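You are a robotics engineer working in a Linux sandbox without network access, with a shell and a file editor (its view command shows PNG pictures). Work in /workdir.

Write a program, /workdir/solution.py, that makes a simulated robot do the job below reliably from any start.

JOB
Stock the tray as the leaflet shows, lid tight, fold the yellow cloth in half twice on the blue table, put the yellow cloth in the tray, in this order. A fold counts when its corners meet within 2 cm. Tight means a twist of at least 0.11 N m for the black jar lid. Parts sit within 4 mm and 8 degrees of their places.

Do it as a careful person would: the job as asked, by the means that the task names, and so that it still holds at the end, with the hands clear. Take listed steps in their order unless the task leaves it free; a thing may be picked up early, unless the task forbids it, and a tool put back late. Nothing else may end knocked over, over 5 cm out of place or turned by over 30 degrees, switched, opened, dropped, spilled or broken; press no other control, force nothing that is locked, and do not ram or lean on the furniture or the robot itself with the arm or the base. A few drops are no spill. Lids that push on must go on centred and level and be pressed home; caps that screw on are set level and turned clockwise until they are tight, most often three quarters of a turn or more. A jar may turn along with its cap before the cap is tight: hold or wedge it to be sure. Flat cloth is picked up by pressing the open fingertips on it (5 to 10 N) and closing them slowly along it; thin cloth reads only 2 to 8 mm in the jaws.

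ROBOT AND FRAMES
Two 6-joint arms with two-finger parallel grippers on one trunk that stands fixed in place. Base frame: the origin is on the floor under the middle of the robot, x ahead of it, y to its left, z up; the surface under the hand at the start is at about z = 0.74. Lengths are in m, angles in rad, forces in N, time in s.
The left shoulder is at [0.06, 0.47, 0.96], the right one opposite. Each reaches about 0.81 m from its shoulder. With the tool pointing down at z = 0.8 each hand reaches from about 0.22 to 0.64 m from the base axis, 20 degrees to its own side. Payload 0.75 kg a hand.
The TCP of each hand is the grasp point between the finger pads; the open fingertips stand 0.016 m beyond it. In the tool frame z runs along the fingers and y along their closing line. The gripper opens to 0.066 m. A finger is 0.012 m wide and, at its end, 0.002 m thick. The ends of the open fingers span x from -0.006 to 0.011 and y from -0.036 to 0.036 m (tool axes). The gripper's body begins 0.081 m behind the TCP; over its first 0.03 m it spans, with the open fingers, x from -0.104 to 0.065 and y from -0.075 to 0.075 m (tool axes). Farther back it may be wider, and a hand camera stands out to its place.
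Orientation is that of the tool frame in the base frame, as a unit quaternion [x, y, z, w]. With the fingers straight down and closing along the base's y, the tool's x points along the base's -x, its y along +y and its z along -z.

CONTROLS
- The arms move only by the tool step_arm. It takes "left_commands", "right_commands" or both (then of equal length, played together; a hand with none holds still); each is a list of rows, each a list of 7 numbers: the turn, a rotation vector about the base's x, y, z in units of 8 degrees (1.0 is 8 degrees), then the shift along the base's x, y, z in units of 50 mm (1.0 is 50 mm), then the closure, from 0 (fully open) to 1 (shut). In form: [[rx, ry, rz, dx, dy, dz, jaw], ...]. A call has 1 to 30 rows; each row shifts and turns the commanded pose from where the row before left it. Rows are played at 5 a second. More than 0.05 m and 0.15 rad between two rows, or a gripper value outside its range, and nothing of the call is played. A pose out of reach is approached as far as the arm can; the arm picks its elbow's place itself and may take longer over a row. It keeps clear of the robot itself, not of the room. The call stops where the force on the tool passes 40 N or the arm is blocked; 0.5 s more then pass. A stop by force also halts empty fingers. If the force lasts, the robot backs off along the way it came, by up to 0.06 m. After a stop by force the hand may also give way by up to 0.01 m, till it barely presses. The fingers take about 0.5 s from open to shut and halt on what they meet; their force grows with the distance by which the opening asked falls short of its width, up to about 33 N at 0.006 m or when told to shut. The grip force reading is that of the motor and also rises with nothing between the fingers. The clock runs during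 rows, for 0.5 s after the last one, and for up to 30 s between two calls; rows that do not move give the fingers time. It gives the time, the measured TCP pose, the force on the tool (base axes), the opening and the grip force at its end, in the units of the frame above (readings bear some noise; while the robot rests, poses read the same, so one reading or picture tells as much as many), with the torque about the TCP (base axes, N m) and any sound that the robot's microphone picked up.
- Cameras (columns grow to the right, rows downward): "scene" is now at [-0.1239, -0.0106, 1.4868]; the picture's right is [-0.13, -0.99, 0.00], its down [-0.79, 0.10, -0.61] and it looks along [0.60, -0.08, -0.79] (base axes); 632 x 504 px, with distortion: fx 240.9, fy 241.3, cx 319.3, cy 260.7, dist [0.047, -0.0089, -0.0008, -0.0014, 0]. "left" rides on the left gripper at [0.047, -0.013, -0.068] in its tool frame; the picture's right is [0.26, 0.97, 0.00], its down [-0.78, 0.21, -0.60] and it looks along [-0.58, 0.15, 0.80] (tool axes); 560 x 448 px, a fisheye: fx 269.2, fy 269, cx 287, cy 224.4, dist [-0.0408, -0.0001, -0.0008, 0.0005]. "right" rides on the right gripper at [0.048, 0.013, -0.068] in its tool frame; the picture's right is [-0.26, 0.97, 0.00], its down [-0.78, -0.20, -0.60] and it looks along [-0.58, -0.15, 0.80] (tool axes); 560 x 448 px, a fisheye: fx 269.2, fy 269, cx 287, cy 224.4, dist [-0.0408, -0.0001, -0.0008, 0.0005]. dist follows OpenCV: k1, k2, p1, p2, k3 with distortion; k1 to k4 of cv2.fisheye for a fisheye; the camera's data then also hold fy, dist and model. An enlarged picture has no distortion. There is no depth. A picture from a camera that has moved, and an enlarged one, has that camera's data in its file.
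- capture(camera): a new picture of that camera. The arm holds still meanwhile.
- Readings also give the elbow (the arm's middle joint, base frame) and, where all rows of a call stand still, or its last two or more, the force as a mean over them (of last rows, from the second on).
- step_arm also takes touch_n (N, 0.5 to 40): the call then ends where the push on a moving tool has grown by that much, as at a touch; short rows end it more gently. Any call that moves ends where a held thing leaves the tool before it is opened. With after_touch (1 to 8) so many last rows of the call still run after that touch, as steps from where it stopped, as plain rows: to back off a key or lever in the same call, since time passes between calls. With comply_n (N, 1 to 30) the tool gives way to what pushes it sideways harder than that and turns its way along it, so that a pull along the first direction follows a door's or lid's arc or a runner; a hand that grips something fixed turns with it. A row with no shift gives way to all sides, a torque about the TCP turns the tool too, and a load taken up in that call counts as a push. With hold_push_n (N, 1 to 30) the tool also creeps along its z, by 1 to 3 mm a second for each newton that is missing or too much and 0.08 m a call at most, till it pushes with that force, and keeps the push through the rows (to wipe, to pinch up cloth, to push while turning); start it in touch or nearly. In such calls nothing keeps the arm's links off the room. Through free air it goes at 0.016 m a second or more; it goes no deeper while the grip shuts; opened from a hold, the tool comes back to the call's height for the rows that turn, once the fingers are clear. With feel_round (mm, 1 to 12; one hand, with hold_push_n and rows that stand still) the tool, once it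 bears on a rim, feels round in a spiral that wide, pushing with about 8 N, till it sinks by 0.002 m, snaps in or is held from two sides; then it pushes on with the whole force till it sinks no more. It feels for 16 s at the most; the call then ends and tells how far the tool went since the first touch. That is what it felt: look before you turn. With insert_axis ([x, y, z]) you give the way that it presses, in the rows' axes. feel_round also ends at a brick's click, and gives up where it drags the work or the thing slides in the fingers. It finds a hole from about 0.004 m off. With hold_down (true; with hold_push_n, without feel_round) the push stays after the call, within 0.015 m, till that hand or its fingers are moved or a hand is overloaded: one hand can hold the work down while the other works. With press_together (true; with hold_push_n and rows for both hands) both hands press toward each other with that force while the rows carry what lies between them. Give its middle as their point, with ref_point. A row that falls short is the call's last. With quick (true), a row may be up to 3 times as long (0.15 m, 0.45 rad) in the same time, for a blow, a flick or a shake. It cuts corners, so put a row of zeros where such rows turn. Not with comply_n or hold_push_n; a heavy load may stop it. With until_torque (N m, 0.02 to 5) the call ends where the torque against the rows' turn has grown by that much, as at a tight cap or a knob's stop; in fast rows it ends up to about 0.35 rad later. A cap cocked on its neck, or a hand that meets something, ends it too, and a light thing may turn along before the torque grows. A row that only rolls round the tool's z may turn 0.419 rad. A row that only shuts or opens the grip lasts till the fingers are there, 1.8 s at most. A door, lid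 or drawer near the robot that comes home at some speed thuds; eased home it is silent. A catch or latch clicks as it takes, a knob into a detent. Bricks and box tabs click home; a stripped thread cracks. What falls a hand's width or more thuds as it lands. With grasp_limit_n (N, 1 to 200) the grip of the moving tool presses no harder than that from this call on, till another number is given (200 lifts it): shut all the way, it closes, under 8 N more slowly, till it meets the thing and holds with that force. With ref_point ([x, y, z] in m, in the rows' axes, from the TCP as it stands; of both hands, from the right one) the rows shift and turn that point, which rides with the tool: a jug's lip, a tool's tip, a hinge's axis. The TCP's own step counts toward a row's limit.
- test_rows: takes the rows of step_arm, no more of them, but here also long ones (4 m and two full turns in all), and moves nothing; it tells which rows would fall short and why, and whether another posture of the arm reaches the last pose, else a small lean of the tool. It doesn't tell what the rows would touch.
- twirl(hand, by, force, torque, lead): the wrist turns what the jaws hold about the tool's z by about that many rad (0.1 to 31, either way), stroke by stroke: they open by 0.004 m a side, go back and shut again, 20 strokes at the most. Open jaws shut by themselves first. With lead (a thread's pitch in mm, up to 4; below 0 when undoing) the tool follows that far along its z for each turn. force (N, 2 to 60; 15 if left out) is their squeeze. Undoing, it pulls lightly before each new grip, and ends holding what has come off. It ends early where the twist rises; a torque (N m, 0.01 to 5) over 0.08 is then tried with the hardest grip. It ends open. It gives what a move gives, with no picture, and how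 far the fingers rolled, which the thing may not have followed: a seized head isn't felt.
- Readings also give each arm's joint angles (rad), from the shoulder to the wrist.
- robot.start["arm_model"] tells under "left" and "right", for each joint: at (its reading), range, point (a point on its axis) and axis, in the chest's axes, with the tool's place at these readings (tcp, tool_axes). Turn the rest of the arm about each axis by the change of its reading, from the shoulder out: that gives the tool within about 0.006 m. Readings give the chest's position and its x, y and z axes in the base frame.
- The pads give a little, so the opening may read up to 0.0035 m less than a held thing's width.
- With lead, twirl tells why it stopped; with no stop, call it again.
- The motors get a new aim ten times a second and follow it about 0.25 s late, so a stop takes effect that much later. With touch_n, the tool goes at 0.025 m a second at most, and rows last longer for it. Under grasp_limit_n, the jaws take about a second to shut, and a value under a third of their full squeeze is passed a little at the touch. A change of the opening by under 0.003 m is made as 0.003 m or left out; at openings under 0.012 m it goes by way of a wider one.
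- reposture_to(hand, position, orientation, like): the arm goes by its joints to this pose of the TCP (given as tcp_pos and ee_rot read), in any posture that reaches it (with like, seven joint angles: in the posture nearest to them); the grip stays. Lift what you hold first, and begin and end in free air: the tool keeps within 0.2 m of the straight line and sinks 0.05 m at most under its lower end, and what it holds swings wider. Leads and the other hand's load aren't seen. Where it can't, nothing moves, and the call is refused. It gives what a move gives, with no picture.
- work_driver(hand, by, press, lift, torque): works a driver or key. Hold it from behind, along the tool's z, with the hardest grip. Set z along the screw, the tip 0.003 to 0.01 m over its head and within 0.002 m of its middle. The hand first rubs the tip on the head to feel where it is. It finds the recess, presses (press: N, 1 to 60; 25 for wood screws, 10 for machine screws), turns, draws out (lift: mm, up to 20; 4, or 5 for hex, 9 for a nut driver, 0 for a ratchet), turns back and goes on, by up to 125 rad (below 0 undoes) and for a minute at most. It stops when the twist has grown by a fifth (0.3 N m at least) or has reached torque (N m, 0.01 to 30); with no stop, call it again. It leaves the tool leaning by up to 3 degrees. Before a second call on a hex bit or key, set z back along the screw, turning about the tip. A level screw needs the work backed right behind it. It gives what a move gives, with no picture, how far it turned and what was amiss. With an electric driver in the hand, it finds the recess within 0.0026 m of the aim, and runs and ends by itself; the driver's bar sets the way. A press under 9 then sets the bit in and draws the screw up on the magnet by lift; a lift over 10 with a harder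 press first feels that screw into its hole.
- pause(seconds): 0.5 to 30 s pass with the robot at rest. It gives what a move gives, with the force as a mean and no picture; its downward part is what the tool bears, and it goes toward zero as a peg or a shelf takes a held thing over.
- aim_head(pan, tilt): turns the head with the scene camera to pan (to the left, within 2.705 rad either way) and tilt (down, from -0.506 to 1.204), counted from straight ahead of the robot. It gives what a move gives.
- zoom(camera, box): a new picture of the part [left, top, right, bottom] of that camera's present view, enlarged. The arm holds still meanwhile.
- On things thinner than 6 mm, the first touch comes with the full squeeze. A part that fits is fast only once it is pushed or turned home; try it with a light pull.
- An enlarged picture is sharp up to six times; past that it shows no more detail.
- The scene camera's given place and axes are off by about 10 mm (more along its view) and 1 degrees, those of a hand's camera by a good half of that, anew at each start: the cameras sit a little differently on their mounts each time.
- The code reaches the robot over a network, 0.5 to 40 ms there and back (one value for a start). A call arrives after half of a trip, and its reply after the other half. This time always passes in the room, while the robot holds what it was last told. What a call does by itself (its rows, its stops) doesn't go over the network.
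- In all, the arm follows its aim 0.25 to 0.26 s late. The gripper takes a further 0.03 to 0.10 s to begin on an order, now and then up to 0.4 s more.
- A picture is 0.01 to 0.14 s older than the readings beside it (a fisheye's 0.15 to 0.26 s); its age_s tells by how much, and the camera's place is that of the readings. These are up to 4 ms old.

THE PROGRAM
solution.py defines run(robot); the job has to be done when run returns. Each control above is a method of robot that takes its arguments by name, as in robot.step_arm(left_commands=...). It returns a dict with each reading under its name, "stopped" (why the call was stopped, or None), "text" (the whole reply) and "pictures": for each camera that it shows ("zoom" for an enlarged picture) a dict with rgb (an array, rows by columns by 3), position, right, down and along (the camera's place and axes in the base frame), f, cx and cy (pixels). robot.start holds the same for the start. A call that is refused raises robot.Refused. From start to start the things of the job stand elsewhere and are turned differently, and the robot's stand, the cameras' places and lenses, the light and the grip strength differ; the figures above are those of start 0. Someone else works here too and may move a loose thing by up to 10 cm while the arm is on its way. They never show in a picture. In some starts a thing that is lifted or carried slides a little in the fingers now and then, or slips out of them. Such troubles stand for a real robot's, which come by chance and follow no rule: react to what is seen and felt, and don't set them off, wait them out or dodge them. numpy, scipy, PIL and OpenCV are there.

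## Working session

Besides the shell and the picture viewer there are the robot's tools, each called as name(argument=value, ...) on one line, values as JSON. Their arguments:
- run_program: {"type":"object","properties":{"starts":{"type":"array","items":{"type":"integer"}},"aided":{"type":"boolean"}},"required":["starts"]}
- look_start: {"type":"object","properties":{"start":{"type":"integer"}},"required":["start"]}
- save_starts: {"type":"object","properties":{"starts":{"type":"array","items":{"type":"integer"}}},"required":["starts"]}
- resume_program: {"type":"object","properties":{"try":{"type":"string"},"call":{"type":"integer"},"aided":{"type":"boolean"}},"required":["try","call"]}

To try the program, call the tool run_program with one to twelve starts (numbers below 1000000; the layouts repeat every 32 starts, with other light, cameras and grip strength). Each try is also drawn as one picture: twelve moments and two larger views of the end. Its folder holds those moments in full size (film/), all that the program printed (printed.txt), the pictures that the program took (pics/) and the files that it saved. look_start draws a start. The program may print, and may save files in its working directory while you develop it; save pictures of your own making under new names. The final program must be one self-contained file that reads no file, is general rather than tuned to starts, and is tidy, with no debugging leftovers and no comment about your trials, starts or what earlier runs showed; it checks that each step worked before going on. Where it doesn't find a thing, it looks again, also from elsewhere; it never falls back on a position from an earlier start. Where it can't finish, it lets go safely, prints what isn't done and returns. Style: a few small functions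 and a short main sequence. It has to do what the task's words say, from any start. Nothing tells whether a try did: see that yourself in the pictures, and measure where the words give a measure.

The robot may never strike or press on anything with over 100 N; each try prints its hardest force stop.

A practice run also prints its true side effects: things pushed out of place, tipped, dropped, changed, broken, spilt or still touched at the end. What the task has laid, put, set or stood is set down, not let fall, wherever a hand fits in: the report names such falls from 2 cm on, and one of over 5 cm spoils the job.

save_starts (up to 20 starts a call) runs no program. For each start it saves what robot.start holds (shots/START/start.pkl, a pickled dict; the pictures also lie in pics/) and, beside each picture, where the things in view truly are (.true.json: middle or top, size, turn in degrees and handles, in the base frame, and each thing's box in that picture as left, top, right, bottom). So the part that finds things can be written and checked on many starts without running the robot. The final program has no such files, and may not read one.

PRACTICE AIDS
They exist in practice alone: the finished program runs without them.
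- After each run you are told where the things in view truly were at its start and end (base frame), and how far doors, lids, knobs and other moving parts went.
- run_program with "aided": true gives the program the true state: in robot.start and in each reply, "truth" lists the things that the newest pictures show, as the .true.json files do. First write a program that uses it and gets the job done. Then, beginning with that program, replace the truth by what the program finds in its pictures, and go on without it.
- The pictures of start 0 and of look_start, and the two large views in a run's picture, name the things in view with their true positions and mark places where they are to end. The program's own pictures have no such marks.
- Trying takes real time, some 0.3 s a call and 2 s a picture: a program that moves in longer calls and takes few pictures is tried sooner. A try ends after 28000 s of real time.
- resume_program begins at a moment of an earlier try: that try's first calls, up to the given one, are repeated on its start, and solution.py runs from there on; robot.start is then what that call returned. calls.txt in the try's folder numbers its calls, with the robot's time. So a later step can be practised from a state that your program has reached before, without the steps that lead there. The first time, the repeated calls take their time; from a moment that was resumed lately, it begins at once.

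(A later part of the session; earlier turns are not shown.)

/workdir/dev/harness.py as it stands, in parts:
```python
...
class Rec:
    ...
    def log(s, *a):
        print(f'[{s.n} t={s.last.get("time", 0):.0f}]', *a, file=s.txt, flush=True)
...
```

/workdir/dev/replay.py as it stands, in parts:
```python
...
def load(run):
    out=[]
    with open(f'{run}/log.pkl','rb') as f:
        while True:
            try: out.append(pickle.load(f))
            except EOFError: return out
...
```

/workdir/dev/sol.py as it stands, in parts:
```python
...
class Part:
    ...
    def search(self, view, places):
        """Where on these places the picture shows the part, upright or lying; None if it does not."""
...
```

run_program(starts=[66,67,69,72,75,76,79,82,83,85,87,91], aided=true)

```text
start 66: the program ran to its end; ended at 934 s after 715 calls; force stops 1, the hardest at 40 N; side effects: none; picture: runs/039_start66/film.png
truly, at the start (base frame, m): white tester jar middle [0.544, 0.085, 0.766], turned 114.0 degrees; tester spray middle [0.508, 0.185, 0.779], turned 75.0 degrees; orange roll-on middle [0.28, 0.043, 0.775], turned -27.0 degrees; massage stick middle [0.412, -0.047, 0.749], turned -74.0 degrees; black jar lid middle [0.459, 0.071, 0.747], turned -119.0 degrees; yellow cloth middle [0.57, 0.299, 0.758], its own corners [[0.516, 0.239, 0.741], [0.494, 0.381, 0.742], [0.631, 0.268, 0.755], [0.627, 0.163, 0.741]], 28% lying open; blue table top [0.546, 0.018, 0.74], turned 90.0 degrees; tray top [0.416, -0.282, 0.746], turned -90.0 degrees; wooden tray middle [0.45, -0.282, 0.755], turned -90.0 degrees; red coupling middle [0.516, 0.572, 0.748], turned 90.0 degrees; yellow plug middle [0.624, 0.573, 0.746], turned 90.0 degrees
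truly, at the end (base frame, m): white tester jar middle [0.582, -0.201, 0.776], turned -121.0 degrees; tester spray middle [0.578, -0.271, 0.789], turned -15.0 degrees; orange roll-on middle [0.575, -0.323, 0.785], turned -42.0 degrees; massage stick middle [0.571, -0.372, 0.794], turned -13.0 degrees; black jar lid middle [0.582, -0.201, 0.799], turned -70.0 degrees; yellow cloth middle [0.423, -0.256, 0.751], its own corners [[0.508, -0.197, 0.75], [0.487, -0.178, 0.759], [0.509, -0.181, 0.758], [0.507, -0.198, 0.747]], 26% lying open; blue table top [0.546, 0.018, 0.74], turned 90.0 degrees; tray top [0.424, -0.269, 0.746], turned -94.0 degrees; spray carton middle [0.346, -0.56, 0.756], turned -6.0 degrees; soap middle [0.461, -0.56, 0.75], turned -6.0 degrees; red coupling middle [0.516, 0.572, 0.748], turned 90.0 degrees; wooden tray middle [0.458, -0.272, 0.755], turned -94.0 degrees; gift box inner wall middle [0.446, -0.673, 0.741], turned to -0.0 degrees (shut 90.0, open 0.0); balm tin middle [0.551, -0.565, 0.749], turned -90.0 degrees; blue coupling middle [0.461, 0.672, 0.748], turned 90.0 degrees; gift box right front ear middle [0.326, -0.726, 0.741], turned to -0.0 degrees (shut 90.0, open 0.0)
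truly, parts that move: gift box inner wall turns from 90 (shut) to 0 (open) degrees: -0 at the start, -0 to -0 on the way, -0 at the end; gift box right front ear turns from 90 (shut) to 0 (open) degrees: -0 at the start, -0 to -0 on the way, -0 at the end; gift box wall top turns from 90 (shut) to 0 (open) degrees: -0 at the start, -0 to -0 on the way, -0 at the end; gift box front wall turns from 90 (shut) to 0 (open) degrees: -0 at the start, -0 to -0 on the way, -0 at the end; gift box left front ear turns from 90 (shut) to 0 (open) degrees: -0 at the start, -0 to -0 on the way, -0 at the end
The job is done.

start 67: the program ran to its end; ended at 928 s after 674 calls; force stops 0; side effects: none; picture: runs/039_start67/film.png
truly, at the start (base frame, m): white tester jar middle [0.498, 0.133, 0.766], turned 73.0 degrees; tester spray middle [0.442, 0.022, 0.779], turned -59.0 degrees; orange roll-on middle [0.492, -0.109, 0.775], turned 145.0 degrees; massage stick middle [0.376, -0.092, 0.749], turned -107.0 degrees; black jar lid middle [0.315, 0.026, 0.747], turned -125.0 degrees; yellow cloth middle [0.529, 0.352, 0.758], its own corners [[0.484, 0.29, 0.741], [0.429, 0.433, 0.753], [0.563, 0.338, 0.778], [0.616, 0.258, 0.743]], 29% lying open; blue table top [0.546, 0.018, 0.74], turned 90.0 degrees; tray top [0.416, -0.282, 0.746], turned -90.0 degrees; wooden tray middle [0.45, -0.282, 0.755], turned -90.0 degrees; tray leaflet middle [0.739, -0.124, 0.873], turned -89.0 degrees
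truly, at the end (base frame, m): white tester jar middle [0.564, -0.203, 0.776], turned 84.0 degrees; tester spray middle [0.562, -0.273, 0.789], turned -89.0 degrees; orange roll-on middle [0.558, -0.326, 0.785], turned 159.0 degrees; massage stick middle [0.554, -0.374, 0.794], turned -16.0 degrees; black jar lid middle [0.564, -0.203, 0.799], turned 47.0 degrees; yellow cloth middle [0.408, -0.272, 0.75], its own corners [[0.493, -0.197, 0.749], [0.489, -0.203, 0.762], [0.483, -0.205, 0.76], [0.486, -0.213, 0.761]], 26% lying open; blue table top [0.546, 0.018, 0.74], turned 90.0 degrees; tray top [0.406, -0.274, 0.746], turned -93.0 degrees; spray carton middle [0.346, -0.56, 0.756], turned -6.0 degrees; soap middle [0.461, -0.56, 0.75], turned -6.0 degrees; wooden tray middle [0.44, -0.276, 0.755], turned -93.0 degrees; red coupling middle [0.516, 0.572, 0.748], turned 90.0 degrees; gift box inner wall middle [0.446, -0.673, 0.741], turned to -0.0 degrees (shut 90.0, open 0.0); balm tin middle [0.551, -0.565, 0.749], turned -90.0 degrees; blue coupling middle [0.461, 0.672, 0.748], turned 90.0 degrees; gift box right front ear middle [0.325, -0.726, 0.741], turned to -0.0 degrees (shut 90.0, open 0.0)
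truly, parts that move: gift box inner wall turns from 90 (shut) to 0 (open) degrees: -0 at the start, -0 to -0 on the way, -0 at the end; gift box right front ear turns from 90 (shut) to 0 (open) degrees: -0 at the start, -0 to -0 on the way, -0 at the end; gift box wall top turns from 90 (shut) to 0 (open) degrees: -0 at the start, -0 to -0 on the way, -0 at the end; gift box front wall turns from 90 (shut) to 0 (open) degrees: -0 at the start, -0 to -0 on the way, -0 at the end; gift box left front ear turns from 90 (shut) to 0 (open) degrees: -0 at the start, -0 to -0 on the way, -0 at the end
The job is done.

start 69: the program ran to its end; ended at 978 s after 747 calls; force stops 0; side effects: none; picture: runs/039_start69/film.png
truly, at the start (base frame, m): white tester jar middle [0.507, 0.015, 0.766], turned 103.0 degrees; tester spray middle [0.508, 0.206, 0.779], turned -122.0 degrees; orange roll-on middle [0.418, -0.022, 0.775], turned 173.0 degrees; massage stick middle [0.405, 0.033, 0.749], turned -100.0 degrees; black jar lid middle [0.341, 0.144, 0.747], turned -73.0 degrees; yellow cloth middle [0.584, 0.425, 0.758], its own corners [[0.573, 0.35, 0.741], [0.493, 0.452, 0.766], [0.609, 0.419, 0.78], [0.707, 0.35, 0.742]], 26% lying open; blue table top [0.546, 0.118, 0.74], turned 90.0 degrees; tray top [0.416, -0.182, 0.746], turned -90.0 degrees; wooden tray middle [0.45, -0.182, 0.755], turned -90.0 degrees; tray leaflet middle [0.74, -0.117, 0.873], turned -90.0 degrees; red coupling middle [0.516, 0.672, 0.748], turned 90.0 degrees
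truly, at the end (base frame, m): white tester jar middle [0.571, -0.098, 0.776], turned -96.0 degrees; tester spray middle [0.568, -0.168, 0.789], turned 178.0 degrees; orange roll-on middle [0.565, -0.221, 0.785], turned 128.0 degrees; massage stick middle [0.563, -0.27, 0.794], turned -14.0 degrees; black jar lid middle [0.571, -0.098, 0.799], turned -97.0 degrees; yellow cloth middle [0.425, 0.19, 0.761], its own corners [[0.365, 0.105, 0.749], [0.375, 0.08, 0.741], [0.477, 0.258, 0.741], [0.49, 0.174, 0.751]], 20% lying open; blue table top [0.546, 0.118, 0.74], turned 90.0 degrees; tray top [0.414, -0.171, 0.746], turned -92.0 degrees; spray carton middle [0.346, -0.46, 0.756], turned -6.0 degrees; soap middle [0.461, -0.46, 0.75], turned -6.0 degrees; gift box right front ear middle [0.326, -0.626, 0.741], turned to -0.0 degrees (shut 90.0, open 0.0); gift box inner wall middle [0.446, -0.573, 0.741], turned to -0.0 degrees (shut 90.0, open 0.0); gift box wall top middle [0.446, -0.6, 0.741], turned to -0.0 degrees (shut 90.0, open 0.0); gift box front wall middle [0.446, -0.627, 0.741], turned to -0.0 degrees (shut 90.0, open 0.0); balm tin middle [0.551, -0.465, 0.749], turned -90.0 degrees; gift box right side middle [0.326, -0.723, 0.741], turned to 0.0 degrees (shut 90.0, open 0.0)
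truly, parts that move: gift box right front ear turns from 90 (shut) to 0 (open) degrees: -0 at the start, -0 to -0 on the way, -0 at the end; gift box inner wall turns from 90 (shut) to 0 (open) degrees: -0 at the start, -0 to -0 on the way, -0 at the end; gift box wall top turns from 90 (shut) to 0 (open) degrees: -0 at the start, -0 to -0 on the way, -0 at the end; gift box front wall turns from 90 (shut) to 0 (open) degrees: -0 at the start, -0 to -0 on the way, -0 at the end; gift box right side turns from 90 (shut) to 0 (open) degrees: 0 at the start, 0 to 0 on the way, 0 at the end; gift box left front ear turns from 90 (shut) to 0 (open) degrees: -0 at the start, -0 to -0 on the way, -0 at the end
Stopped: practice time is up. Not done: fold the cloth and put it in the tray

start 72: the program ran to its end; ended at 997 s after 884 calls; force stops 3, the hardest at 40 N; side effects: none; picture: runs/039_start72/film.png
truly, at the start (base frame, m): white tester jar middle [0.502, 0.214, 0.766], turned 130.0 degrees; tester spray middle [0.611, 0.081, 0.779], turned 102.0 degrees; orange roll-on middle [0.343, 0.042, 0.775], turned -9.0 degrees; massage stick middle [0.431, 0.026, 0.749], turned -119.0 degrees; black jar lid middle [0.538, 0.003, 0.747], turned -108.0 degrees; yellow cloth middle [0.587, 0.379, 0.758], its own corners [[0.549, 0.308, 0.741], [0.5, 0.455, 0.741], [0.642, 0.381, 0.771], [0.644, 0.257, 0.741]], 30% lying open; blue table top [0.596, 0.068, 0.74], turned 90.0 degrees; tray top [0.466, -0.232, 0.746], turned -90.0 degrees; wooden tray middle [0.5, -0.232, 0.755], turned -90.0 degrees; red coupling middle [0.566, 0.622, 0.748], turned 90.0 degrees
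truly, at the end (base frame, m): white tester jar middle [0.662, -0.133, 0.776], turned 62.0 degrees; tester spray middle [0.651, -0.202, 0.789], turned 103.0 degrees; orange roll-on middle [0.642, -0.254, 0.785], turned -39.0 degrees; massage stick middle [0.635, -0.302, 0.794], turned -32.0 degrees; black jar lid middle [0.662, -0.133, 0.799], turned 21.0 degrees; yellow cloth middle [0.489, 0.175, 0.75], its own corners [[0.537, 0.278, 0.752], [0.485, 0.217, 0.751], [0.452, 0.132, 0.741], [0.391, 0.177, 0.741]], 31% lying open; blue table top [0.596, 0.068, 0.74], turned 90.0 degrees; tray top [0.498, -0.187, 0.746], turned -99.0 degrees; spray carton middle [0.396, -0.51, 0.756], turned -6.0 degrees; soap middle [0.511, -0.51, 0.75], turned -6.0 degrees; gift box right front ear middle [0.376, -0.676, 0.741], turned to -0.0 degrees (shut 90.0, open 0.0); gift box inner wall middle [0.496, -0.623, 0.741], turned to -0.0 degrees (shut 90.0, open 0.0); gift box wall top middle [0.496, -0.65, 0.741], turned to -0.0 degrees (shut 90.0, open 0.0); balm tin middle [0.601, -0.515, 0.749], turned -90.0 degrees; gift box front wall middle [0.496, -0.677, 0.741], turned to -0.0 degrees (shut 90.0, open 0.0); red coupling middle [0.566, 0.622, 0.748], turned 90.0 degrees
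truly, parts that move: gift box right front ear turns from 90 (shut) to 0 (open) degrees: -0 at the start, -0 to -0 on the way, -0 at the end; gift box inner wall turns from 90 (shut) to 0 (open) degrees: -0 at the start, -0 to -0 on the way, -0 at the end; gift box wall top turns from 90 (shut) to 0 (open) degrees: -0 at the start, -0 to -0 on the way, -0 at the end; gift box front wall turns from 90 (shut) to 0 (open) degrees: -0 at the start, -0 to -0 on the way, -0 at the end; gift box left front ear turns from 90 (shut) to 0 (open) degrees: -0 at the start, -0 to -0 on the way, -0 at the end
Stopped: practice time is up. Not done: fold the cloth and put it in the tray

start 75: the program ran to its end; ended at 378 s after 280 calls; force stops 0; side effects: none; picture: runs/039_start75/film.png
truly, at the start (base frame, m): white tester jar middle [0.469, 0.085, 0.766], turned -35.0 degrees; tester spray middle [0.563, 0.013, 0.779], turned 95.0 degrees; orange roll-on middle [0.508, -0.128, 0.775], turned -154.0 degrees; massage stick middle [0.363, -0.04, 0.749], turned -94.0 degrees; black jar lid middle [0.382, 0.143, 0.747], turned -176.0 degrees; yellow cloth middle [0.57, 0.308, 0.757], its own corners [[0.504, 0.264, 0.741], [0.556, 0.415, 0.744], [0.585, 0.276, 0.767], [0.592, 0.163, 0.743]], 29% lying open; blue table top [0.546, 0.018, 0.74], turned 90.0 degrees; tray top [0.416, -0.282, 0.746], turned -90.0 degrees; wooden tray middle [0.45, -0.282, 0.755], turned -90.0 degrees
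truly, at the end (base frame, m): white tester jar middle [0.581, -0.204, 0.776], turned 128.0 degrees; tester spray middle [0.563, 0.013, 0.779], turned 95.0 degrees; orange roll-on middle [0.508, -0.128, 0.775], turned -154.0 degrees; massage stick middle [0.363, -0.04, 0.749], turned -94.0 degrees; black jar lid middle [0.581, -0.204, 0.799], turned 153.0 degrees; yellow cloth middle [0.57, 0.308, 0.757], its own corners [[0.504, 0.264, 0.741], [0.556, 0.415, 0.744], [0.585, 0.276, 0.767], [0.592, 0.163, 0.743]], 29% lying open; blue table top [0.546, 0.018, 0.74], turned 90.0 degrees; tray top [0.421, -0.273, 0.746], turned -95.0 degrees; spray carton middle [0.346, -0.56, 0.756], turned -6.0 degrees; soap middle [0.461, -0.56, 0.75], turned -6.0 degrees; wooden tray middle [0.455, -0.276, 0.755], turned -95.0 degrees; red coupling middle [0.516, 0.572, 0.748], turned 90.0 degrees; balm tin middle [0.551, -0.565, 0.749], turned -90.0 degrees; gift box inner wall middle [0.446, -0.673, 0.741], turned to -0.0 degrees (shut 90.0, open 0.0); blue coupling middle [0.461, 0.672, 0.748], turned 90.0 degrees; gift box right front ear middle [0.326, -0.726, 0.741], turned to -0.0 degrees (shut 90.0, open 0.0)
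truly, parts that move: gift box inner wall turns from 90 (shut) to 0 (open) degrees: -0 at the start, -0 to -0 on the way, -0 at the end; gift box right front ear turns from 90 (shut) to 0 (open) degrees: -0 at the start, -0 to -0 on the way, -0 at the end; gift box wall top turns from 90 (shut) to 0 (open) degrees: -0 at the start, -0 to -0 on the way, -0 at the end; gift box front wall turns from 90 (shut) to 0 (open) degrees: -0 at the start, -0 to -0 on the way, -0 at the end
Stopped: the lid did not get tight. Not done: tighten the lid; stock the spray; stock the roll-on; stock the stick; fold the cloth and put it in the tray

start 76: the program ran to its end; ended at 795 s after 638 calls; force stops 1, the hardest at 40 N; side effects: none; picture: runs/039_start76/film.png
truly, at the start (base frame, m): white tester jar middle [0.387, 0.266, 0.766], turned 139.0 degrees; tester spray middle [0.573, 0.106, 0.779], turned -86.0 degrees; orange roll-on middle [0.315, 0.107, 0.775], turned -156.0 degrees; massage stick middle [0.479, -0.024, 0.749], turned -113.0 degrees; black jar lid middle [0.463, 0.118, 0.747], turned -25.0 degrees; yellow cloth middle [0.474, 0.327, 0.759], its own corners [[0.442, 0.251, 0.741], [0.391, 0.399, 0.742], [0.52, 0.323, 0.774], [0.528, 0.203, 0.743]], 29% lying open; blue table top [0.546, 0.018, 0.74], turned 90.0 degrees; tray top [0.416, -0.282, 0.746], turned -90.0 degrees; wooden tray middle [0.45, -0.282, 0.755], turned -90.0 degrees; tray leaflet middle [0.721, -0.185, 0.873], turned -89.0 degrees
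truly, at the end (base frame, m): white tester jar middle [0.568, -0.196, 0.776], turned 178.0 degrees; tester spray middle [0.569, -0.265, 0.789], turned -130.0 degrees; orange roll-on middle [0.57, -0.318, 0.785], turned -171.0 degrees; massage stick middle [0.571, -0.368, 0.794], turned -9.0 degrees; black jar lid middle [0.568, -0.196, 0.8], turned 8.0 degrees; yellow cloth middle [0.411, -0.264, 0.751], its own corners [[0.482, -0.183, 0.747], [0.473, -0.184, 0.75], [0.476, -0.184, 0.764], [0.493, -0.199, 0.766]], 26% lying open; blue table top [0.546, 0.018, 0.74], turned 90.0 degrees; tray top [0.416, -0.278, 0.746], turned -89.0 degrees; spray carton middle [0.346, -0.56, 0.756], turned -6.0 degrees; soap middle [0.461, -0.56, 0.75], turned -6.0 degrees; wooden tray middle [0.45, -0.278, 0.755], turned -89.0 degrees; red coupling middle [0.516, 0.572, 0.748], turned 90.0 degrees; balm tin middle [0.551, -0.565, 0.749], turned -90.0 degrees; gift box inner wall middle [0.446, -0.673, 0.741], turned to -0.0 degrees (shut 90.0, open 0.0); blue coupling middle [0.461, 0.672, 0.748], turned 90.0 degrees; gift box right front ear middle [0.326, -0.726, 0.741], turned to -0.0 degrees (shut 90.0, open 0.0)
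truly, parts that move: gift box inner wall turns from 90 (shut) to 0 (open) degrees: -0 at the start, -0 to -0 on the way, -0 at the end; gift box right front ear turns from 90 (shut) to 0 (open) degrees: -0 at the start, -0 to -0 on the way, -0 at the end; gift box wall top turns from 90 (shut) to 0 (open) degrees: -0 at the start, -0 to -0 on the way, -0 at the end; gift box front wall turns from 90 (shut) to 0 (open) degrees: -0 at the start, -0 to -0 on the way, -0 at the end; gift box left front ear turns from 90 (shut) to 0 (open) degrees: -0 at the start, -0 to -0 on the way, -0 at the end
The job is done.

start 79: the program ran to its end; ended at 481 s after 432 calls; force stops 9, the hardest at 44 N; side effects: none; picture: runs/039_start79/film.png
truly, at the start (base frame, m): white tester jar middle [0.372, 0.169, 0.766], turned 59.0 degrees; tester spray middle [0.615, 0.053, 0.779], turned 109.0 degrees; orange roll-on middle [0.391, 0.055, 0.775], turned -76.0 degrees; massage stick middle [0.471, -0.04, 0.749], turned -98.0 degrees; black jar lid middle [0.305, -0.01, 0.747], turned 37.0 degrees; yellow cloth middle [0.559, 0.315, 0.756], its own corners [[0.497, 0.262, 0.741], [0.506, 0.425, 0.742], [0.609, 0.279, 0.759], [0.608, 0.175, 0.741]], 30% lying open; blue table top [0.546, 0.018, 0.74], turned 90.0 degrees; tray top [0.416, -0.282, 0.746], turned -90.0 degrees; wooden tray middle [0.45, -0.282, 0.755], turned -90.0 degrees
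truly, at the end (base frame, m): white tester jar middle [0.591, -0.197, 0.776], turned 87.0 degrees; tester spray middle [0.615, 0.053, 0.779], turned 109.0 degrees; orange roll-on middle [0.391, 0.055, 0.775], turned -76.0 degrees; massage stick middle [0.471, -0.04, 0.749], turned -98.0 degrees; black jar lid middle [0.591, -0.197, 0.801], turned 26.0 degrees; yellow cloth middle [0.559, 0.315, 0.756], its own corners [[0.497, 0.262, 0.741], [0.506, 0.425, 0.742], [0.609, 0.279, 0.759], [0.608, 0.175, 0.741]], 30% lying open; blue table top [0.546, 0.018, 0.74], turned 90.0 degrees; tray top [0.431, -0.261, 0.746], turned -95.0 degrees; spray carton middle [0.346, -0.56, 0.756], turned -6.0 degrees; soap middle [0.461, -0.56, 0.75], turned -6.0 degrees; wooden tray middle [0.465, -0.264, 0.755], turned -95.0 degrees; red coupling middle [0.516, 0.572, 0.748], turned 90.0 degrees; balm tin middle [0.551, -0.565, 0.749], turned -90.0 degrees; gift box inner wall middle [0.446, -0.673, 0.741], turned to -0.0 degrees (shut 90.0, open 0.0); blue coupling middle [0.461, 0.672, 0.748], turned 90.0 degrees; gift box right front ear middle [0.326, -0.726, 0.741], turned to -0.0 degrees (shut 90.0, open 0.0)
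truly, parts that move: gift box inner wall turns from 90 (shut) to 0 (open) degrees: -0 at the start, -0 to -0 on the way, -0 at the end; gift box right front ear turns from 90 (shut) to 0 (open) degrees: -0 at the start, -0 to -0 on the way, -0 at the end; gift box wall top turns from 90 (shut) to 0 (open) degrees: -0 at the start, -0 to -0 on the way, -0 at the end; gift box front wall turns from 90 (shut) to 0 (open) degrees: -0 at the start, -0 to -0 on the way, -0 at the end
Stopped: the lid did not get tight. Not done: tighten the lid; stock the spray; stock the roll-on; stock the stick; fold the cloth and put it in the tray

start 82: the program ran to its end; ended at 719 s after 551 calls; force stops 0; side effects: none; picture: runs/039_start82/film.png
truly, at the start (base frame, m): white tester jar middle [0.57, 0.025, 0.766], turned -174.0 degrees; tester spray middle [0.495, -0.16, 0.779], turned -116.0 degrees; orange roll-on middle [0.379, -0.088, 0.775], turned 86.0 degrees; massage stick middle [0.412, -0.151, 0.749], turned -123.0 degrees; black jar lid middle [0.521, -0.062, 0.747], turned -28.0 degrees; yellow cloth middle [0.515, 0.242, 0.757], its own corners [[0.45, 0.182, 0.741], [0.457, 0.339, 0.743], [0.566, 0.229, 0.756], [0.565, 0.132, 0.741]], 29% lying open; blue table top [0.546, -0.032, 0.74], turned 90.0 degrees; tray top [0.416, -0.332, 0.746], turned -90.0 degrees; wooden tray middle [0.45, -0.332, 0.755], turned -90.0 degrees
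truly, at the end (base frame, m): white tester jar middle [0.574, -0.253, 0.776], turned -88.0 degrees; tester spray middle [0.568, -0.322, 0.789], turned -146.0 degrees; orange roll-on middle [0.566, -0.376, 0.785], turned 86.0 degrees; massage stick middle [0.562, -0.424, 0.794], turned -15.0 degrees; black jar lid middle [0.574, -0.253, 0.801], turned 32.0 degrees; yellow cloth middle [0.412, -0.34, 0.752], its own corners [[0.489, -0.274, 0.762], [0.496, -0.281, 0.757], [0.501, -0.278, 0.747], [0.49, -0.275, 0.765]], 24% lying open; blue table top [0.546, -0.032, 0.74], turned 90.0 degrees; tray top [0.415, -0.323, 0.746], turned -93.0 degrees; spray carton middle [0.346, -0.61, 0.756], turned -6.0 degrees; wooden tray middle [0.448, -0.325, 0.755], turned -93.0 degrees; soap middle [0.461, -0.61, 0.75], turned -6.0 degrees; red coupling middle [0.516, 0.522, 0.748], turned 90.0 degrees; blue coupling middle [0.461, 0.622, 0.748], turned 90.0 degrees; balm tin middle [0.551, -0.615, 0.749], turned -90.0 degrees; gift box inner wall middle [0.446, -0.723, 0.741], turned to -0.0 degrees (shut 90.0, open 0.0)
truly, parts that move: gift box inner wall turns from 90 (shut) to 0 (open) degrees: -0 at the start, -0 to -0 on the way, -0 at the end; gift box wall top turns from 90 (shut) to 0 (open) degrees: -0 at the start, -0 to -0 on the way, -0 at the end; gift box left front ear turns from 90 (shut) to 0 (open) degrees: -0 at the start, -0 to -0 on the way, -0 at the end
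The job is done.

start 83: the program ran to its end; ended at 979 s after 734 calls; force stops 0; side effects: none; picture: runs/039_start83/film.png
truly, at the start (base frame, m): white tester jar middle [0.483, 0.062, 0.766], turned -27.0 degrees; tester spray middle [0.29, 0.132, 0.779], turned -52.0 degrees; orange roll-on middle [0.425, 0.106, 0.775], turned 142.0 degrees; massage stick middle [0.501, -0.009, 0.749], turned -110.0 degrees; black jar lid middle [0.419, 0.208, 0.747], turned 124.0 degrees; yellow cloth middle [0.532, 0.381, 0.759], its own corners [[0.508, 0.302, 0.741], [0.423, 0.428, 0.742], [0.548, 0.379, 0.788], [0.635, 0.287, 0.741]], 30% lying open; tray top [0.416, -0.232, 0.746], turned -90.0 degrees; wooden tray middle [0.45, -0.232, 0.755], turned -90.0 degrees; tray leaflet middle [0.728, -0.153, 0.873], turned -93.0 degrees
truly, at the end (base frame, m): white tester jar middle [0.563, -0.156, 0.776], turned 151.0 degrees; tester spray middle [0.559, -0.225, 0.789], turned -97.0 degrees; orange roll-on middle [0.554, -0.278, 0.785], turned 141.0 degrees; massage stick middle [0.55, -0.326, 0.794], turned -22.0 degrees; black jar lid middle [0.563, -0.156, 0.801], turned -163.0 degrees; yellow cloth middle [0.419, 0.121, 0.752], its own corners [[0.413, 0.175, 0.741], [0.364, 0.012, 0.75], [0.437, 0.082, 0.746], [0.529, 0.251, 0.753]], 32% lying open; blue table top [0.546, 0.068, 0.74], turned 90.0 degrees; tray top [0.404, -0.222, 0.746], turned -95.0 degrees; spray carton middle [0.346, -0.51, 0.756], turned -6.0 degrees; soap middle [0.461, -0.51, 0.75], turned -6.0 degrees; gift box inner wall middle [0.446, -0.623, 0.741], turned to -0.0 degrees (shut 90.0, open 0.0); gift box right front ear middle [0.326, -0.676, 0.741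], turned to -0.0 degrees (shut 90.0, open 0.0); gift box wall top middle [0.446, -0.65, 0.741], turned to -0.0 degrees (shut 90.0, open 0.0); balm tin middle [0.551, -0.515, 0.749], turned -90.0 degrees; gift box front wall middle [0.446, -0.677, 0.741], turned to -0.0 degrees (shut 90.0, open 0.0); wooden tray middle [0.438, -0.225, 0.755], turned -95.0 degrees
truly, parts that move: gift box inner wall turns from 90 (shut) to 0 (open) degrees: -0 at the start, -0 to -0 on the way, -0 at the end; gift box right front ear turns from 90 (shut) to 0 (open) degrees: -0 at the start, -0 to -0 on the way, -0 at the end; gift box wall top turns from 90 (shut) to 0 (open) degrees: -0 at the start, -0 to -0 on the way, -0 at the end; gift box front wall turns from 90 (shut) to 0 (open) degrees: -0 at the start, -0 to -0 on the way, -0 at the end; gift box left front ear turns from 90 (shut) to 0 (open) degrees: -0 at the start, -0 to -0 on the way, -0 at the end
Stopped: practice time is up. Not done: fold the cloth and put it in the tray

start 85: the program ran to its end; ended at 641 s after 508 calls; force stops 0; side effects: none; picture: runs/039_start85/film.png
truly, at the start (base frame, m): white tester jar middle [0.324, 0.017, 0.766], turned -77.0 degrees; tester spray middle [0.468, 0.039, 0.779], turned -94.0 degrees; orange roll-on middle [0.587, -0.061, 0.775], turned 72.0 degrees; massage stick middle [0.371, -0.096, 0.749], turned -57.0 degrees; black jar lid middle [0.523, -0.05, 0.747], turned -160.0 degrees; yellow cloth middle [0.551, 0.333, 0.758], its own corners [[0.486, 0.287, 0.742], [0.496, 0.43, 0.743], [0.584, 0.319, 0.774], [0.608, 0.209, 0.743]], 28% lying open; blue table top [0.546, 0.018, 0.74], turned 90.0 degrees; tray top [0.416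, -0.282, 0.746], turned -90.0 degrees; wooden tray middle [0.45, -0.282, 0.755], turned -90.0 degrees
truly, at the end (base frame, m): white tester jar middle [0.576, -0.199, 0.776], turned -35.0 degrees; tester spray middle [0.576, -0.269, 0.789], turned -124.0 degrees; orange roll-on middle [0.576, -0.321, 0.785], turned 107.0 degrees; massage stick middle [0.575, -0.37, 0.794], turned -16.0 degrees; black jar lid middle [0.576, -0.199, 0.801], turned 22.0 degrees; yellow cloth middle [0.42, -0.278, 0.75], its own corners [[0.49, -0.205, 0.771], [0.499, -0.206, 0.751], [0.493, -0.202, 0.75], [0.489, -0.202, 0.757]], 26% lying open; blue table top [0.546, 0.018, 0.74], turned 90.0 degrees; tray top [0.422, -0.277, 0.746], turned -91.0 degrees; spray carton middle [0.346, -0.56, 0.756], turned -6.0 degrees; soap middle [0.461, -0.56, 0.75], turned -6.0 degrees; wooden tray middle [0.456, -0.277, 0.755], turned -91.0 degrees; red coupling middle [0.516, 0.572, 0.748], turned 90.0 degrees; gift box inner wall middle [0.446, -0.673, 0.741], turned to -0.0 degrees (shut 90.0, open 0.0); balm tin middle [0.551, -0.565, 0.749], turned -90.0 degrees; blue coupling middle [0.461, 0.672, 0.748], turned 90.0 degrees; gift box right front ear middle [0.325, -0.726, 0.741], turned to -0.0 degrees (shut 90.0, open 0.0)
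truly, parts that move: gift box inner wall turns from 90 (shut) to 0 (open) degrees: -0 at the start, -0 to -0 on the way, -0 at the end; gift box right front ear turns from 90 (shut) to 0 (open) degrees: -0 at the start, -0 to -0 on the way, -0 at the end; gift box wall top turns from 90 (shut) to 0 (open) degrees: -0 at the start, -0 to -0 on the way, -0 at the end; gift box front wall turns from 90 (shut) to 0 (open) degrees: -0 at the start, -0 to -0 on the way, -0 at the end; gift box left front ear turns from 90 (shut) to 0 (open) degrees: -0 at the start, -0 to -0 on the way, -0 at the end
The job is done.

start 87: the program ran to its end; ended at 989 s after 730 calls; force stops 0; side effects: none; picture: runs/039_start87/film.png
truly, at the start (base frame, m): white tester jar middle [0.608, 0.054, 0.766], turned 172.0 degrees; tester spray middle [0.499, 0.106, 0.779], turned -46.0 degrees; orange roll-on middle [0.521, -0.084, 0.775], turned -91.0 degrees; massage stick middle [0.438, -0.044, 0.749], turned -82.0 degrees; black jar lid middle [0.399, 0.058, 0.747], turned -150.0 degrees; yellow cloth middle [0.521, 0.32, 0.757], its own corners [[0.477, 0.246, 0.741], [0.449, 0.397, 0.742], [0.565, 0.298, 0.772], [0.585, 0.22, 0.741]], 27% lying open; blue table top [0.596, 0.068, 0.74], turned 90.0 degrees; tray top [0.466, -0.232, 0.746], turned -90.0 degrees; wooden tray middle [0.5, -0.232, 0.755], turned -90.0 degrees
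truly, at the end (base frame, m): white tester jar middle [0.627, -0.149, 0.776], turned -20.0 degrees; tester spray middle [0.625, -0.218, 0.789], turned -109.0 degrees; orange roll-on middle [0.624, -0.27, 0.785], turned -130.0 degrees; massage stick middle [0.623, -0.319, 0.794], turned -25.0 degrees; black jar lid middle [0.627, -0.149, 0.802], turned -98.0 degrees; yellow cloth middle [0.496, 0.096, 0.763], its own corners [[0.538, 0.235, 0.757], [0.438, 0.04, 0.745], [0.493, 0.06, 0.742], [0.465, 0.048, 0.748]], 16% lying open; blue table top [0.596, 0.068, 0.74], turned 90.0 degrees; tray top [0.471, -0.222, 0.746], turned -92.0 degrees; spray carton middle [0.396, -0.51, 0.756], turned -6.0 degrees; soap middle [0.511, -0.51, 0.75], turned -6.0 degrees; gift box right front ear middle [0.376, -0.676, 0.741], turned to -0.0 degrees (shut 90.0, open 0.0); gift box inner wall middle [0.496, -0.623, 0.741], turned to -0.0 degrees (shut 90.0, open 0.0); gift box wall top middle [0.496, -0.65, 0.741], turned to -0.0 degrees (shut 90.0, open 0.0); balm tin middle [0.601, -0.515, 0.749], turned -90.0 degrees; gift box front wall middle [0.496, -0.677, 0.741], turned to -0.0 degrees (shut 90.0, open 0.0)
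truly, parts that move: gift box right front ear turns from 90 (shut) to 0 (open) degrees: -0 at the start, -0 to -0 on the way, -0 at the end; gift box inner wall turns from 90 (shut) to 0 (open) degrees: -0 at the start, -0 to -0 on the way, -0 at the end; gift box wall top turns from 90 (shut) to 0 (open) degrees: -0 at the start, -0 to -0 on the way, -0 at the end; gift box front wall turns from 90 (shut) to 0 (open) degrees: -0 at the start, -0 to -0 on the way, -0 at the end; gift box left front ear turns from 90 (shut) to 0 (open) degrees: -0 at the start, -0 to -0 on the way, -0 at the end
Stopped: practice time is up. Not done: fold the cloth and put it in the tray

start 91: the program ran to its end; ended at 703 s after 544 calls; force stops 0; side effects: none; picture: runs/039_start91/film.png
truly, at the start (base frame, m): white tester jar middle [0.384, 0.052, 0.766], turned -50.0 degrees; tester spray middle [0.569, 0.072, 0.779], turned 177.0 degrees; orange roll-on middle [0.526, -0.001, 0.775], turned -77.0 degrees; massage stick middle [0.359, -0.033, 0.749], turned -114.0 degrees; black jar lid middle [0.302, 0.192, 0.747], turned -166.0 degrees; yellow cloth middle [0.563, 0.347, 0.759], its own corners [[0.53, 0.283, 0.741], [0.473, 0.414, 0.762], [0.609, 0.356, 0.784], [0.671, 0.239, 0.741]], 32% lying open; blue table top [0.546, 0.018, 0.74], turned 90.0 degrees; tray top [0.416, -0.282, 0.746], turned -90.0 degrees; wooden tray middle [0.45, -0.282, 0.755], turned -90.0 degrees
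truly, at the end (base frame, m): white tester jar middle [0.562, -0.202, 0.776], turned 135.0 degrees; tester spray middle [0.562, -0.272, 0.789], turned 104.0 degrees; orange roll-on middle [0.563, -0.325, 0.785], turned -80.0 degrees; massage stick middle [0.563, -0.374, 0.794], turned -15.0 degrees; black jar lid middle [0.562, -0.202, 0.802], turned 169.0 degrees; yellow cloth middle [0.401, -0.284, 0.751], its own corners [[0.473, -0.197, 0.75], [0.471, -0.211, 0.767], [0.465, -0.214, 0.764], [0.462, -0.202, 0.759]], 26% lying open; blue table top [0.546, 0.018, 0.74], turned 90.0 degrees; tray top [0.408, -0.285, 0.746], turned -89.0 degrees; spray carton middle [0.346, -0.56, 0.756], turned -6.0 degrees; soap middle [0.461, -0.56, 0.75], turned -6.0 degrees; wooden tray middle [0.442, -0.284, 0.755], turned -89.0 degrees; red coupling middle [0.516, 0.572, 0.748], turned 90.0 degrees; balm tin middle [0.551, -0.565, 0.749], turned -90.0 degrees; gift box inner wall middle [0.446, -0.673, 0.741], turned to -0.0 degrees (shut 90.0, open 0.0); blue coupling middle [0.461, 0.672, 0.748], turned 90.0 degrees; gift box right front ear middle [0.325, -0.726, 0.741], turned to -0.0 degrees (shut 90.0, open 0.0)
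truly, parts that move: gift box inner wall turns from 90 (shut) to 0 (open) degrees: -0 at the start, -0 to -0 on the way, -0 at the end; gift box right front ear turns from 90 (shut) to 0 (open) degrees: -0 at the start, -0 to -0 on the way, -0 at the end; gift box wall top turns from 90 (shut) to 0 (open) degrees: -0 at the start, -0 to -0 on the way, -0 at the end; gift box front wall turns from 90 (shut) to 0 (open) degrees: -0 at the start, -0 to -0 on the way, -0 at the end; gift box left front ear turns from 90 (shut) to 0 (open) degrees: -0 at the start, -0 to -0 on the way, -0 at the end
The job is done.
```

```bash
cd /workdir; for d in runs/039_*; do echo "$d $(grep "\] done\|\] trouble" $d/log.txt | sed 's/\] done//; s/\[[0-9]* t=//; s/stock the //; s/the cloth//' | cut -c1-40 | tr '\n' ';') $(cut -c1-80 $d/printed.txt | head -3)"; done
```

```text
runs/039_start66 48 find the tray;146 jar;180 set its lid on;364 tighten the lid;439 spray;475 roll-on;547 stick;652] trouble  could not be carried;934 fold  and put it in the tray; The job is done.
runs/039_start67 53 find the tray;128 jar;177 set its lid on;408 tighten the lid;445 spray;479 roll-on;519 stick;928 fold  and put it in the tray; The job is done.
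runs/039_start69 52 find the tray;92 jar;125 set its lid on;305 tighten the lid;377 spray;412 roll-on;486 stick;702] trouble  did not lie flat; Stopped: practice time is up. Not done: fold the cloth and put it in the tray
runs/039_start72 48 find the tray;121 jar;152 set its lid on;624 tighten the lid;693 spray;728 roll-on;797 stick; Stopped: practice time is up. Not done: fold the cloth and put it in the tray
runs/039_start75 53 find the tray;101 jar;135 set its lid on; Stopped: the lid did not get tight. Not done: tighten the lid; stock the spray; 
runs/039_start76 52 find the tray;125 jar;202 set its lid on;322 tighten the lid;391 spray;428 roll-on;497 stick;523] trouble  could not be carried;795 fold  and put it in the tray; The job is done.
runs/039_start79 52 find the tray;216 jar;248 set its lid on; Stopped: the lid did not get tight. Not done: tighten the lid; stock the spray; 
runs/039_start82 52 find the tray;131 jar;162 set its lid on;351 tighten the lid;388 spray;421 roll-on;460 stick;720 fold  and put it in the tray; The job is done.
runs/039_start83 53 find the tray;97 jar;161 set its lid on;362 tighten the lid;398 spray;434 roll-on;508 stick;951] trouble  did not lie flat; Stopped: practice time is up. Not done: fold the cloth and put it in the tray
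runs/039_start85 48 find the tray;94 jar;125 set its lid on;217 tighten the lid;253 spray;291 roll-on;337 stick;641 fold  and put it in the tray; The job is done.
runs/039_start87 48 find the tray;126 jar;159 set its lid on;232 tighten the lid;271 spray;304 roll-on;375 stick;964] trouble  could not be spread out; Stopped: practice time is up. Not done: fold the cloth and put it in the tray
runs/039_start91 53 find the tray;116 jar;180 set its lid on;246 tighten the lid;323 spray;358 roll-on;396 stick;703 fold  and put it in the tray; The job is done.
```

```bash
cd /workdir; cat > dev/twist.py <<'E'
import sys,glob,re,pickle,numpy as np
for run in sys.argv[1:]:
  for d in sorted(glob.glob(f'/workdir/runs/{run}*')):
    print(d.split('/')[-1]); out=[]; cur=None; on=False
    for l in open(d+'/log.txt'):
        if 'done set its lid' in l: on=True
        if 'done tighten' in l: on=False
        if not on: continue
        m=re.search(r'\[(\d+) t=(\d+)\] twist (\d+) (\d+) (\S+)',l)
        if m: cur=[m.group(1),m.group(4),m.group(5)]; out.append(cur)
        m=re.search(r"truth (\{.*\})",l)
        if m and cur is not None:
            t=eval(m.group(1)); cur.append((t['yaw'],t['centre'][2],t['tilt']))
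    pj=pl=None; s=''
    for c in out:
        j,l=c[3][0],c[4][0]
        if pj is not None: s+=f"(j{(pj-j+60)%360-60:.0f} l{(pl-l+60)%360-60:.0f}) "
        s+=f"| #{c[0]} n{c[1]} T{c[2]} z{c[4][1]*1000-700:.0f} "; pj,pl=j,l
    print('   ',s)
E
python3 dev/twist.py 039
```

```text
039_start66
    | #183 n19 T0.0 z102 (j15 l178) | #202 n19 T0.12 z101 (j28 l178) | #223 n19 T0.07 z100 (j130 l179) | #245 n19 T0.09 z99 (j97 l98) | #264 n19 T-0.1 z99 (j173 l173) | #282 n19 T0.18 z99 
039_start67
    | #176 n19 T0.05 z102 (j19 l185) | #195 n19 T0.11 z101 (j44 l183) | #216 n19 T0.12 z100 (j122 l180) | #237 n19 T0.16 z99 (j178 l179) | #260 n19 T0.21 z99 (j178 l178) | #283 n19 T0.2 z99 (j181 l181) | #305 n19 T0.23 z99 
039_start69
    | #130 n10 T0.1 z103 (j12 l97) | #150 n10 T0.06 z102 (j43 l104) | #171 n12 T0.24 z102 (j26 l97) | #193 n11 T0.2 z101 (j49 l101) | #214 n12 T0.21 z101 (j8 l112) | #235 n12 T0.11 z100 (j42 l110) | #256 n12 T0.25 z100 
039_start72
    | #161 n11 T0.1 z104 (j44 l94) | #181 n11 T0.08 z103 (j10 l100) | #202 n11 T0.09 z102 (j42 l100) | #224 n11 T0.17 z102 (j18 l68) | #246 n9 T0.18 z101 (j27 l48) | #268 n6 T0.12 z101 (j3 l52) | #290 n6 T0.12 z100 (j10 l45) | #311 n6 T0.23 z100 (j1 l38) | #331 n5 T0.05 z103 (j0 l34) | #352 n5 T0.0 z103 (j2 l39) | #372 n5 T0.18 z102 (j13 l22) | #394 n5 T-0.06 z102 (j10 l15) | #415 n5 T0.0 z99 (j9 l15) | #434 n5 T-0.01 z102 (j28 l30) | #454 n5 T0.07 z99 (j11 l11) | #473 n6 T0.03 z102 (j21 l21) | #490 n5 T0.06 z99 (j20 l20) | #512 n5 T0.09 z99 (j28 l28) | #534 n6 T0.12 z99 (j38 l37) | #556 n6 T0.11 z99 (j31 l31) | #578 n6 T0.32 z99 
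039_start75
    | #135 n19 T0.0 z102 (j42 l177) | #154 n19 T0.1 z101 (j7 l182) | #176 n19 T0.04 z100 (j131 l177) | #199 n19 T0.06 z99 (j98 l100) | #220 n19 T-0.26 z99 (j95 l95) | #239 n19 T-0.26 z99 (j94 l96) | #255 n19 T-0.11 z100 (j117 l117) | #273 n19 T-0.11 z100 
039_start76
    | #203 n19 T0.01 z102 (j94 l177) | #222 n19 T0.07 z102 (j47 l185) | #243 n19 T0.17 z100 (j129 l182) | #264 n19 T0.2 z100 
039_start79
    | #288 n19 T0.03 z102 (j162 l166) | #308 n19 T0.14 z102 (j170 l185) | #330 n19 T0.12 z102 (j17 l181) | #350 n19 T0.1 z101 (j106 l123) | #370 n19 T-0.12 z102 (j108 l113) | #388 n19 T-0.16 z101 (j45 l46) | #407 n19 T-0.13 z101 (j51 l54) | #425 n19 T0.01 z103 
039_start82
    | #168 n19 T0.01 z102 (j147 l168) | #188 n19 T0.13 z102 (j124 l179) | #209 n19 T0.17 z102 (j107 l182) | #229 n19 T0.17 z101 (j103 l120) | #250 n19 T-0.18 z101 (j133 l159) | #270 n19 T0.39 z101 
039_start83
    | #164 n14 T0.03 z103 (j89 l111) | #182 n13 T0.16 z103 (j74 l105) | #204 n13 T0.13 z102 (j101 l139) | #226 n15 T0.15 z102 (j89 l144) | #248 n15 T0.07 z101 (j100 l163) | #270 n17 T0.17 z101 (j114 l151) | #292 n16 T0.2 z101 
039_start85
    | #137 n19 T0.06 z103 (j109 l174) | #157 n19 T0.12 z102 (j142 l179) | #178 n19 T0.26 z101 
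039_start87
    | #164 n10 T0.07 z103 (j46 l94) | #184 n10 T0.08 z103 (j50 l93) | #205 n11 T0.31 z102 
039_start91
    | #180 n19 T-0.01 z102 (j151 l162) | #200 n19 T0.26 z103 
```

```bash
cd /workdir; for s in 82 66; do awk '/done set its lid/{on=1} /done tighten/{on=0} on' runs/039_start$s/log.txt | grep "press\|take\|twist" | cut -c1-150 | head -24; echo; done
```

```text
[155 t=167] take lid 0.83 [ 0.6 -0.7 -1.7] [ -1.6  -2.8  38.  -12.3  -7.4  -0.9]
[162 t=172] take lid 0.87 [ 0.   0.2 -0.7] [ 0.6 -1.5 11.6  2.2 -1.8  2.5]
[166 t=176] press right [ 0.5736 -0.2518  0.8099] [-12.1  -5.2   9.6] [0.22, -0.01, -0.01] 0.0445 
[168 t=185] press right [ 0.5755 -0.2499  0.808 ] [-6.9 -2.7  7.9] [-0.02, -0.02, 0.01] 0.0445 
[168 t=185] twist 190 19 0.01
[176 t=197] take lid 0.87 [ 1.7  1.5 -1.5] [ 0.3 -0.7 42.5  5.4 -1.   6.5]
[182 t=201] take lid 0.92 [ 0.1 -0.2 -0.1] [ 0.1  1.  12.5  1.4 -5.8 -1.9]
[186 t=206] press right [ 0.5783 -0.25    0.8047] [-7.6 -2.1 18.9] [-0.13, 0.31, 0.0] 0.0445 
[188 t=217] press right [ 0.5795 -0.2506  0.7869] [-5.1 -1.7 25. ] [0.06, 0.32, 0.13] 0.0429 
[188 t=217] twist 380 19 0.13
[196 t=229] take lid 0.92 [ 1.   0.1 -0.7] [-1.2 -0.2 39.2  8.3 -3.7  6.2]
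[202 t=232] take lid 0.9 [ 0.1 -0.3  0.3] [-0.9  1.8 11.4  1.6  4.2  5.4]
[207 t=238] press right [ 0.5798 -0.2486  0.8088] [-10.3  -4.7  23. ] [-0.21, 0.48, -0.02] 0.0439 
[209 t=250] press right [ 0.5806 -0.252   0.7925] [-1.7 -1.7 23.2] [-0.01, 0.39, 0.17] 0.0434 
[209 t=250] twist 570 19 0.17
[217 t=261] take lid 0.92 [ 1.3  1.  -0.7] [ 1.1 -0.9 43.1  1.1  0.  -6. ]
[222 t=264] take lid 0.87 [-0.1  0.3 -0. ] [-0.1 -0.2 12.8 -2.7  5.1  1.3]
[227 t=270] press right [ 0.5807 -0.2485  0.809 ] [-14.7  -6.1  23. ] [-0.27, 0.48, -0.03] 0.0439 
[229 t=281] press right [ 0.5831 -0.2502  0.794 ] [-5.  -2.7 25. ] [-0.05, 0.39, 0.17] 0.0432 
[229 t=281] twist 760 19 0.17
[238 t=293] take lid 0.92 [ 1.   0.6 -0.6] [-1.7 -0.5 40.9  2.8 -4.3 -0.6]
[244 t=297] take lid 0.85 [0.1 0.1 0.1] [ 0.1 -0.2 12.2 -0.5 -1.8 -1.6]
[249 t=302] press right [ 0.5838 -0.2475  0.805 ] [-6.2 -2.5 24.3] [-0.22, 0.59, -0.04] 0.0439 
[250 t=312] press right [ 0.587  -0.2496  0.783 ] [5.8 2.6 5.5] [-0.29, 0.07, -0.18] 0.0429 stopped in row 28 (right hand): the torque grew by the amo

[170 t=186] take lid 0.79 [ 0.   1.2 -1.2] [ -3.   -1.   35.  -18.9  -7.8   5.3]
[176 t=190] take lid 0.93 [ 0.   0.1 -0.5] [-0.   0.6 10.2  0.5 -0.9  2. ]
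[181 t=195] press right [ 0.5711 -0.2015  0.8137] [-6.1 -3.2 11.6] [-0.2, 0.3, -0.01] 0.0442 
[183 t=204] press right [ 0.5717 -0.1991  0.8111] [0.3 0.  9.2] [-0.06, 0.29, 0.0] 0.0442 
[183 t=204] twist 190 19 0.0
[190 t=215] take lid 0.82 [ 3.4  0.9 -1.4] [-2.   0.1 40.2 -6.  -5.3 -3.4]
[195 t=218] take lid 0.93 [ 0.1 -0.3 -0.3] [ 1.4  0.6 10.8  3.9 -6.4  4.2]
[200 t=224] press right [ 0.5749 -0.1974  0.8101] [-0.9 -0.6 15.9] [-0.25, 0.59, -0.07] 0.0442 
[202 t=233] press right [ 0.5789 -0.2005  0.7979] [-6.2 -5.3 21.7] [-0.16, 0.4, 0.12] 0.0429 
[202 t=233] twist 380 19 0.12
[211 t=246] take lid 0.89 [ 1.9  1.2 -1.4] [-2.   1.4 39.9  5.3 -1.9  8.3]
[216 t=249] take lid 0.92 [-0.   0.1 -0.2] [-0.9  0.4 11.9 -4.8 -4.1  4.4]
[221 t=255] press right [ 0.5791 -0.1953  0.8081] [ 1.3  0.6 17.6] [-0.33, 0.64, -0.09] 0.0438 
[223 t=265] press right [ 0.5817 -0.1982  0.8003] [-5.5 -4.1 22.5] [0.1, 0.04, 0.07] 0.0438 
[223 t=265] twist 570 19 0.07
[232 t=277] take lid 0.86 [-2.2 -0.7 -1.1] [ 0.3  1.1 39.3  5.3 -4.5 -8. ]
[237 t=280] take lid 0.94 [ 0.1  0.5 -0.1] [-0.8 -2.6 10.1 -0.9  0.3 -0.8]
[243 t=287] press right [ 0.5757 -0.1966  0.8063] [-3.3 -1.6 24.4] [-0.39, 0.7, 0.01] 0.0438 
[245 t=298] press right [ 0.5787 -0.1986  0.8011] [ 2.3  0.5 24. ] [-0.21, 0.65, 0.09] 0.0438 
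[245 t=298] twist 760 19 0.09
[253 t=311] take lid 0.89 [ 0.6 -0.1 -0.6] [-2.3  0.5 36.7  0.6  2.1  3.5]
[258 t=314] take lid 0.9 [-0.2  0.3 -0.1] [-0.5 -0.9 12.9 -5.7  7.2  0.3]
[263 t=320] press right [ 0.5769 -0.1954  0.8062] [-4.  -2.5 25.3] [-0.36, 0.88, -0.05] 0.0438 
[264 t=329] press right [ 0.5848 -0.1966  0.7854] [-2.2 -0.5  2.4] [0.04, -0.14, -0.1] 0.0426 stopped in row 24 (right hand): the torque grew by the a
```

```bash
cd /workdir; for s in 34 40; do grep "press\|truth" runs/012_start$s/log.txt | python3 -c "
import sys,re
out=''
for l in sys.stdin:
    m=re.search(r'press right \[ ?(\S+) +(\S+) +(\S+?) ?\] \[(.*?)\] \[(.*?)\] (\S+)',l)
    if m: out+=f' z{float(m.group(3))*1000-800:.0f}/F{float(m.group(4).split()[2]):.0f}/T{m.group(5).split()[2]}'
    m=re.search(r'truth (\{.*\})',l)
    if m:
        t=eval(m.group(1))
        if 'jar' in t['name']: out+=f' [{t[\"yaw\"]:.0f} {t[\"centre\"][2]}]'+('\n' if 'lid' in t['name'] else '')
print(out)
"; done; python3 - <<'E'
import pickle,glob
for d in sorted(glob.glob('/workdir/runs/039_*')):
    f=open(d+'/log.pkl','rb'); g=[]
    while True:
        try: n,name,kw,r=pickle.load(f)
        except EOFError: break
        if r.get('right_grip_width',0)>0.04: g.append(r['right_grip_force'])
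    print(d[-2:],max(g),end='; ')
E
```

```text
 z-8/F5/T-0.05 z16/F0/T0.08 z15/F10/T0.03 z14/F10/T0.03 z14/F8/T0.05 z14/F9/T0.02 z14/F10/T-0.02 z14/F11/T0.02 z14/F5/T0.05 [35 0.776] [16 0.802]
 z1/F13/T0.03 z1/F16/T0.16 z1/F20/T0.21 z1/F17/T0.16 z1/F17/T0.18 z1/F16/T0.15 z0/F18/T0.18 [-142 0.776] [-162 0.802]
 z14/F19/T-0.02 z14/F14/T0.03 z13/F17/T0.04 z13/F16/T0.04 z12/F18/T-0.02 z12/F16/T0.03 z11/F17/T0.06 [-136 0.776] [25 0.801]
 z11/F17/T0.02 z11/F16/T0.02 z10/F17/T0.07 z10/F17/T0.01 z10/F16/T0.04 z9/F17/T0.05 z9/F16/T0.16 [-148 0.776] [-158 0.799]
 z9/F5/T0.05 z-1/F7/T-0.02 z-42/F8/T-0.02 z9/F5/T-0.16 [-147 0.776] [-157 0.799]

 z-6/F6/T0.0 z14/F8/T-0.06 z13/F10/T0.12 z13/F9/T0.06 z12/F12/T0.06 z12/F8/T0.04 z12/F10/T0.03 [60 0.776] [151 0.803]
 z14/F11/T0.15 z13/F16/T0.06 z12/F21/T0.03 z11/F18/T0.06 z10/F16/T0.07 [60 0.776] [53 0.802]
 z15/F11/T0.15 z14/F16/T0.1 z13/F21/T0.06 z12/F17/T0.11 z12/F18/T0.06 [59 0.776] [-50 0.801]
 z12/F17/T0.13 z11/F14/T0.1 z11/F21/T0.05 z11/F16/T0.11 z11/F16/T0.11 [61 0.776] [-147 0.801]
 z10/F14/T0.17 z10/F16/T0.08 z9/F21/T0.08 z8/F18/T0.11 z6/F18/T0.14 [78 0.776] [139 0.8]
 z13/F12/T0.18 z12/F18/T0.14 z12/F21/T0.2 z12/F17/T0.27 z11/F16/T0.3 [31 0.776] [38 0.799]
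 z9/F3/T0.02 z0/F9/T0.09 z9/F13/T0.06 [36 0.776] [43 0.799]

66 33.7; 67 33.6; 69 33.7; 72 33.7; 75 23.6; 76 27.4; 79 21.7; 82 28.7; 83 31.7; 85 23.5; 87 26.7; 91 25.6; 
```

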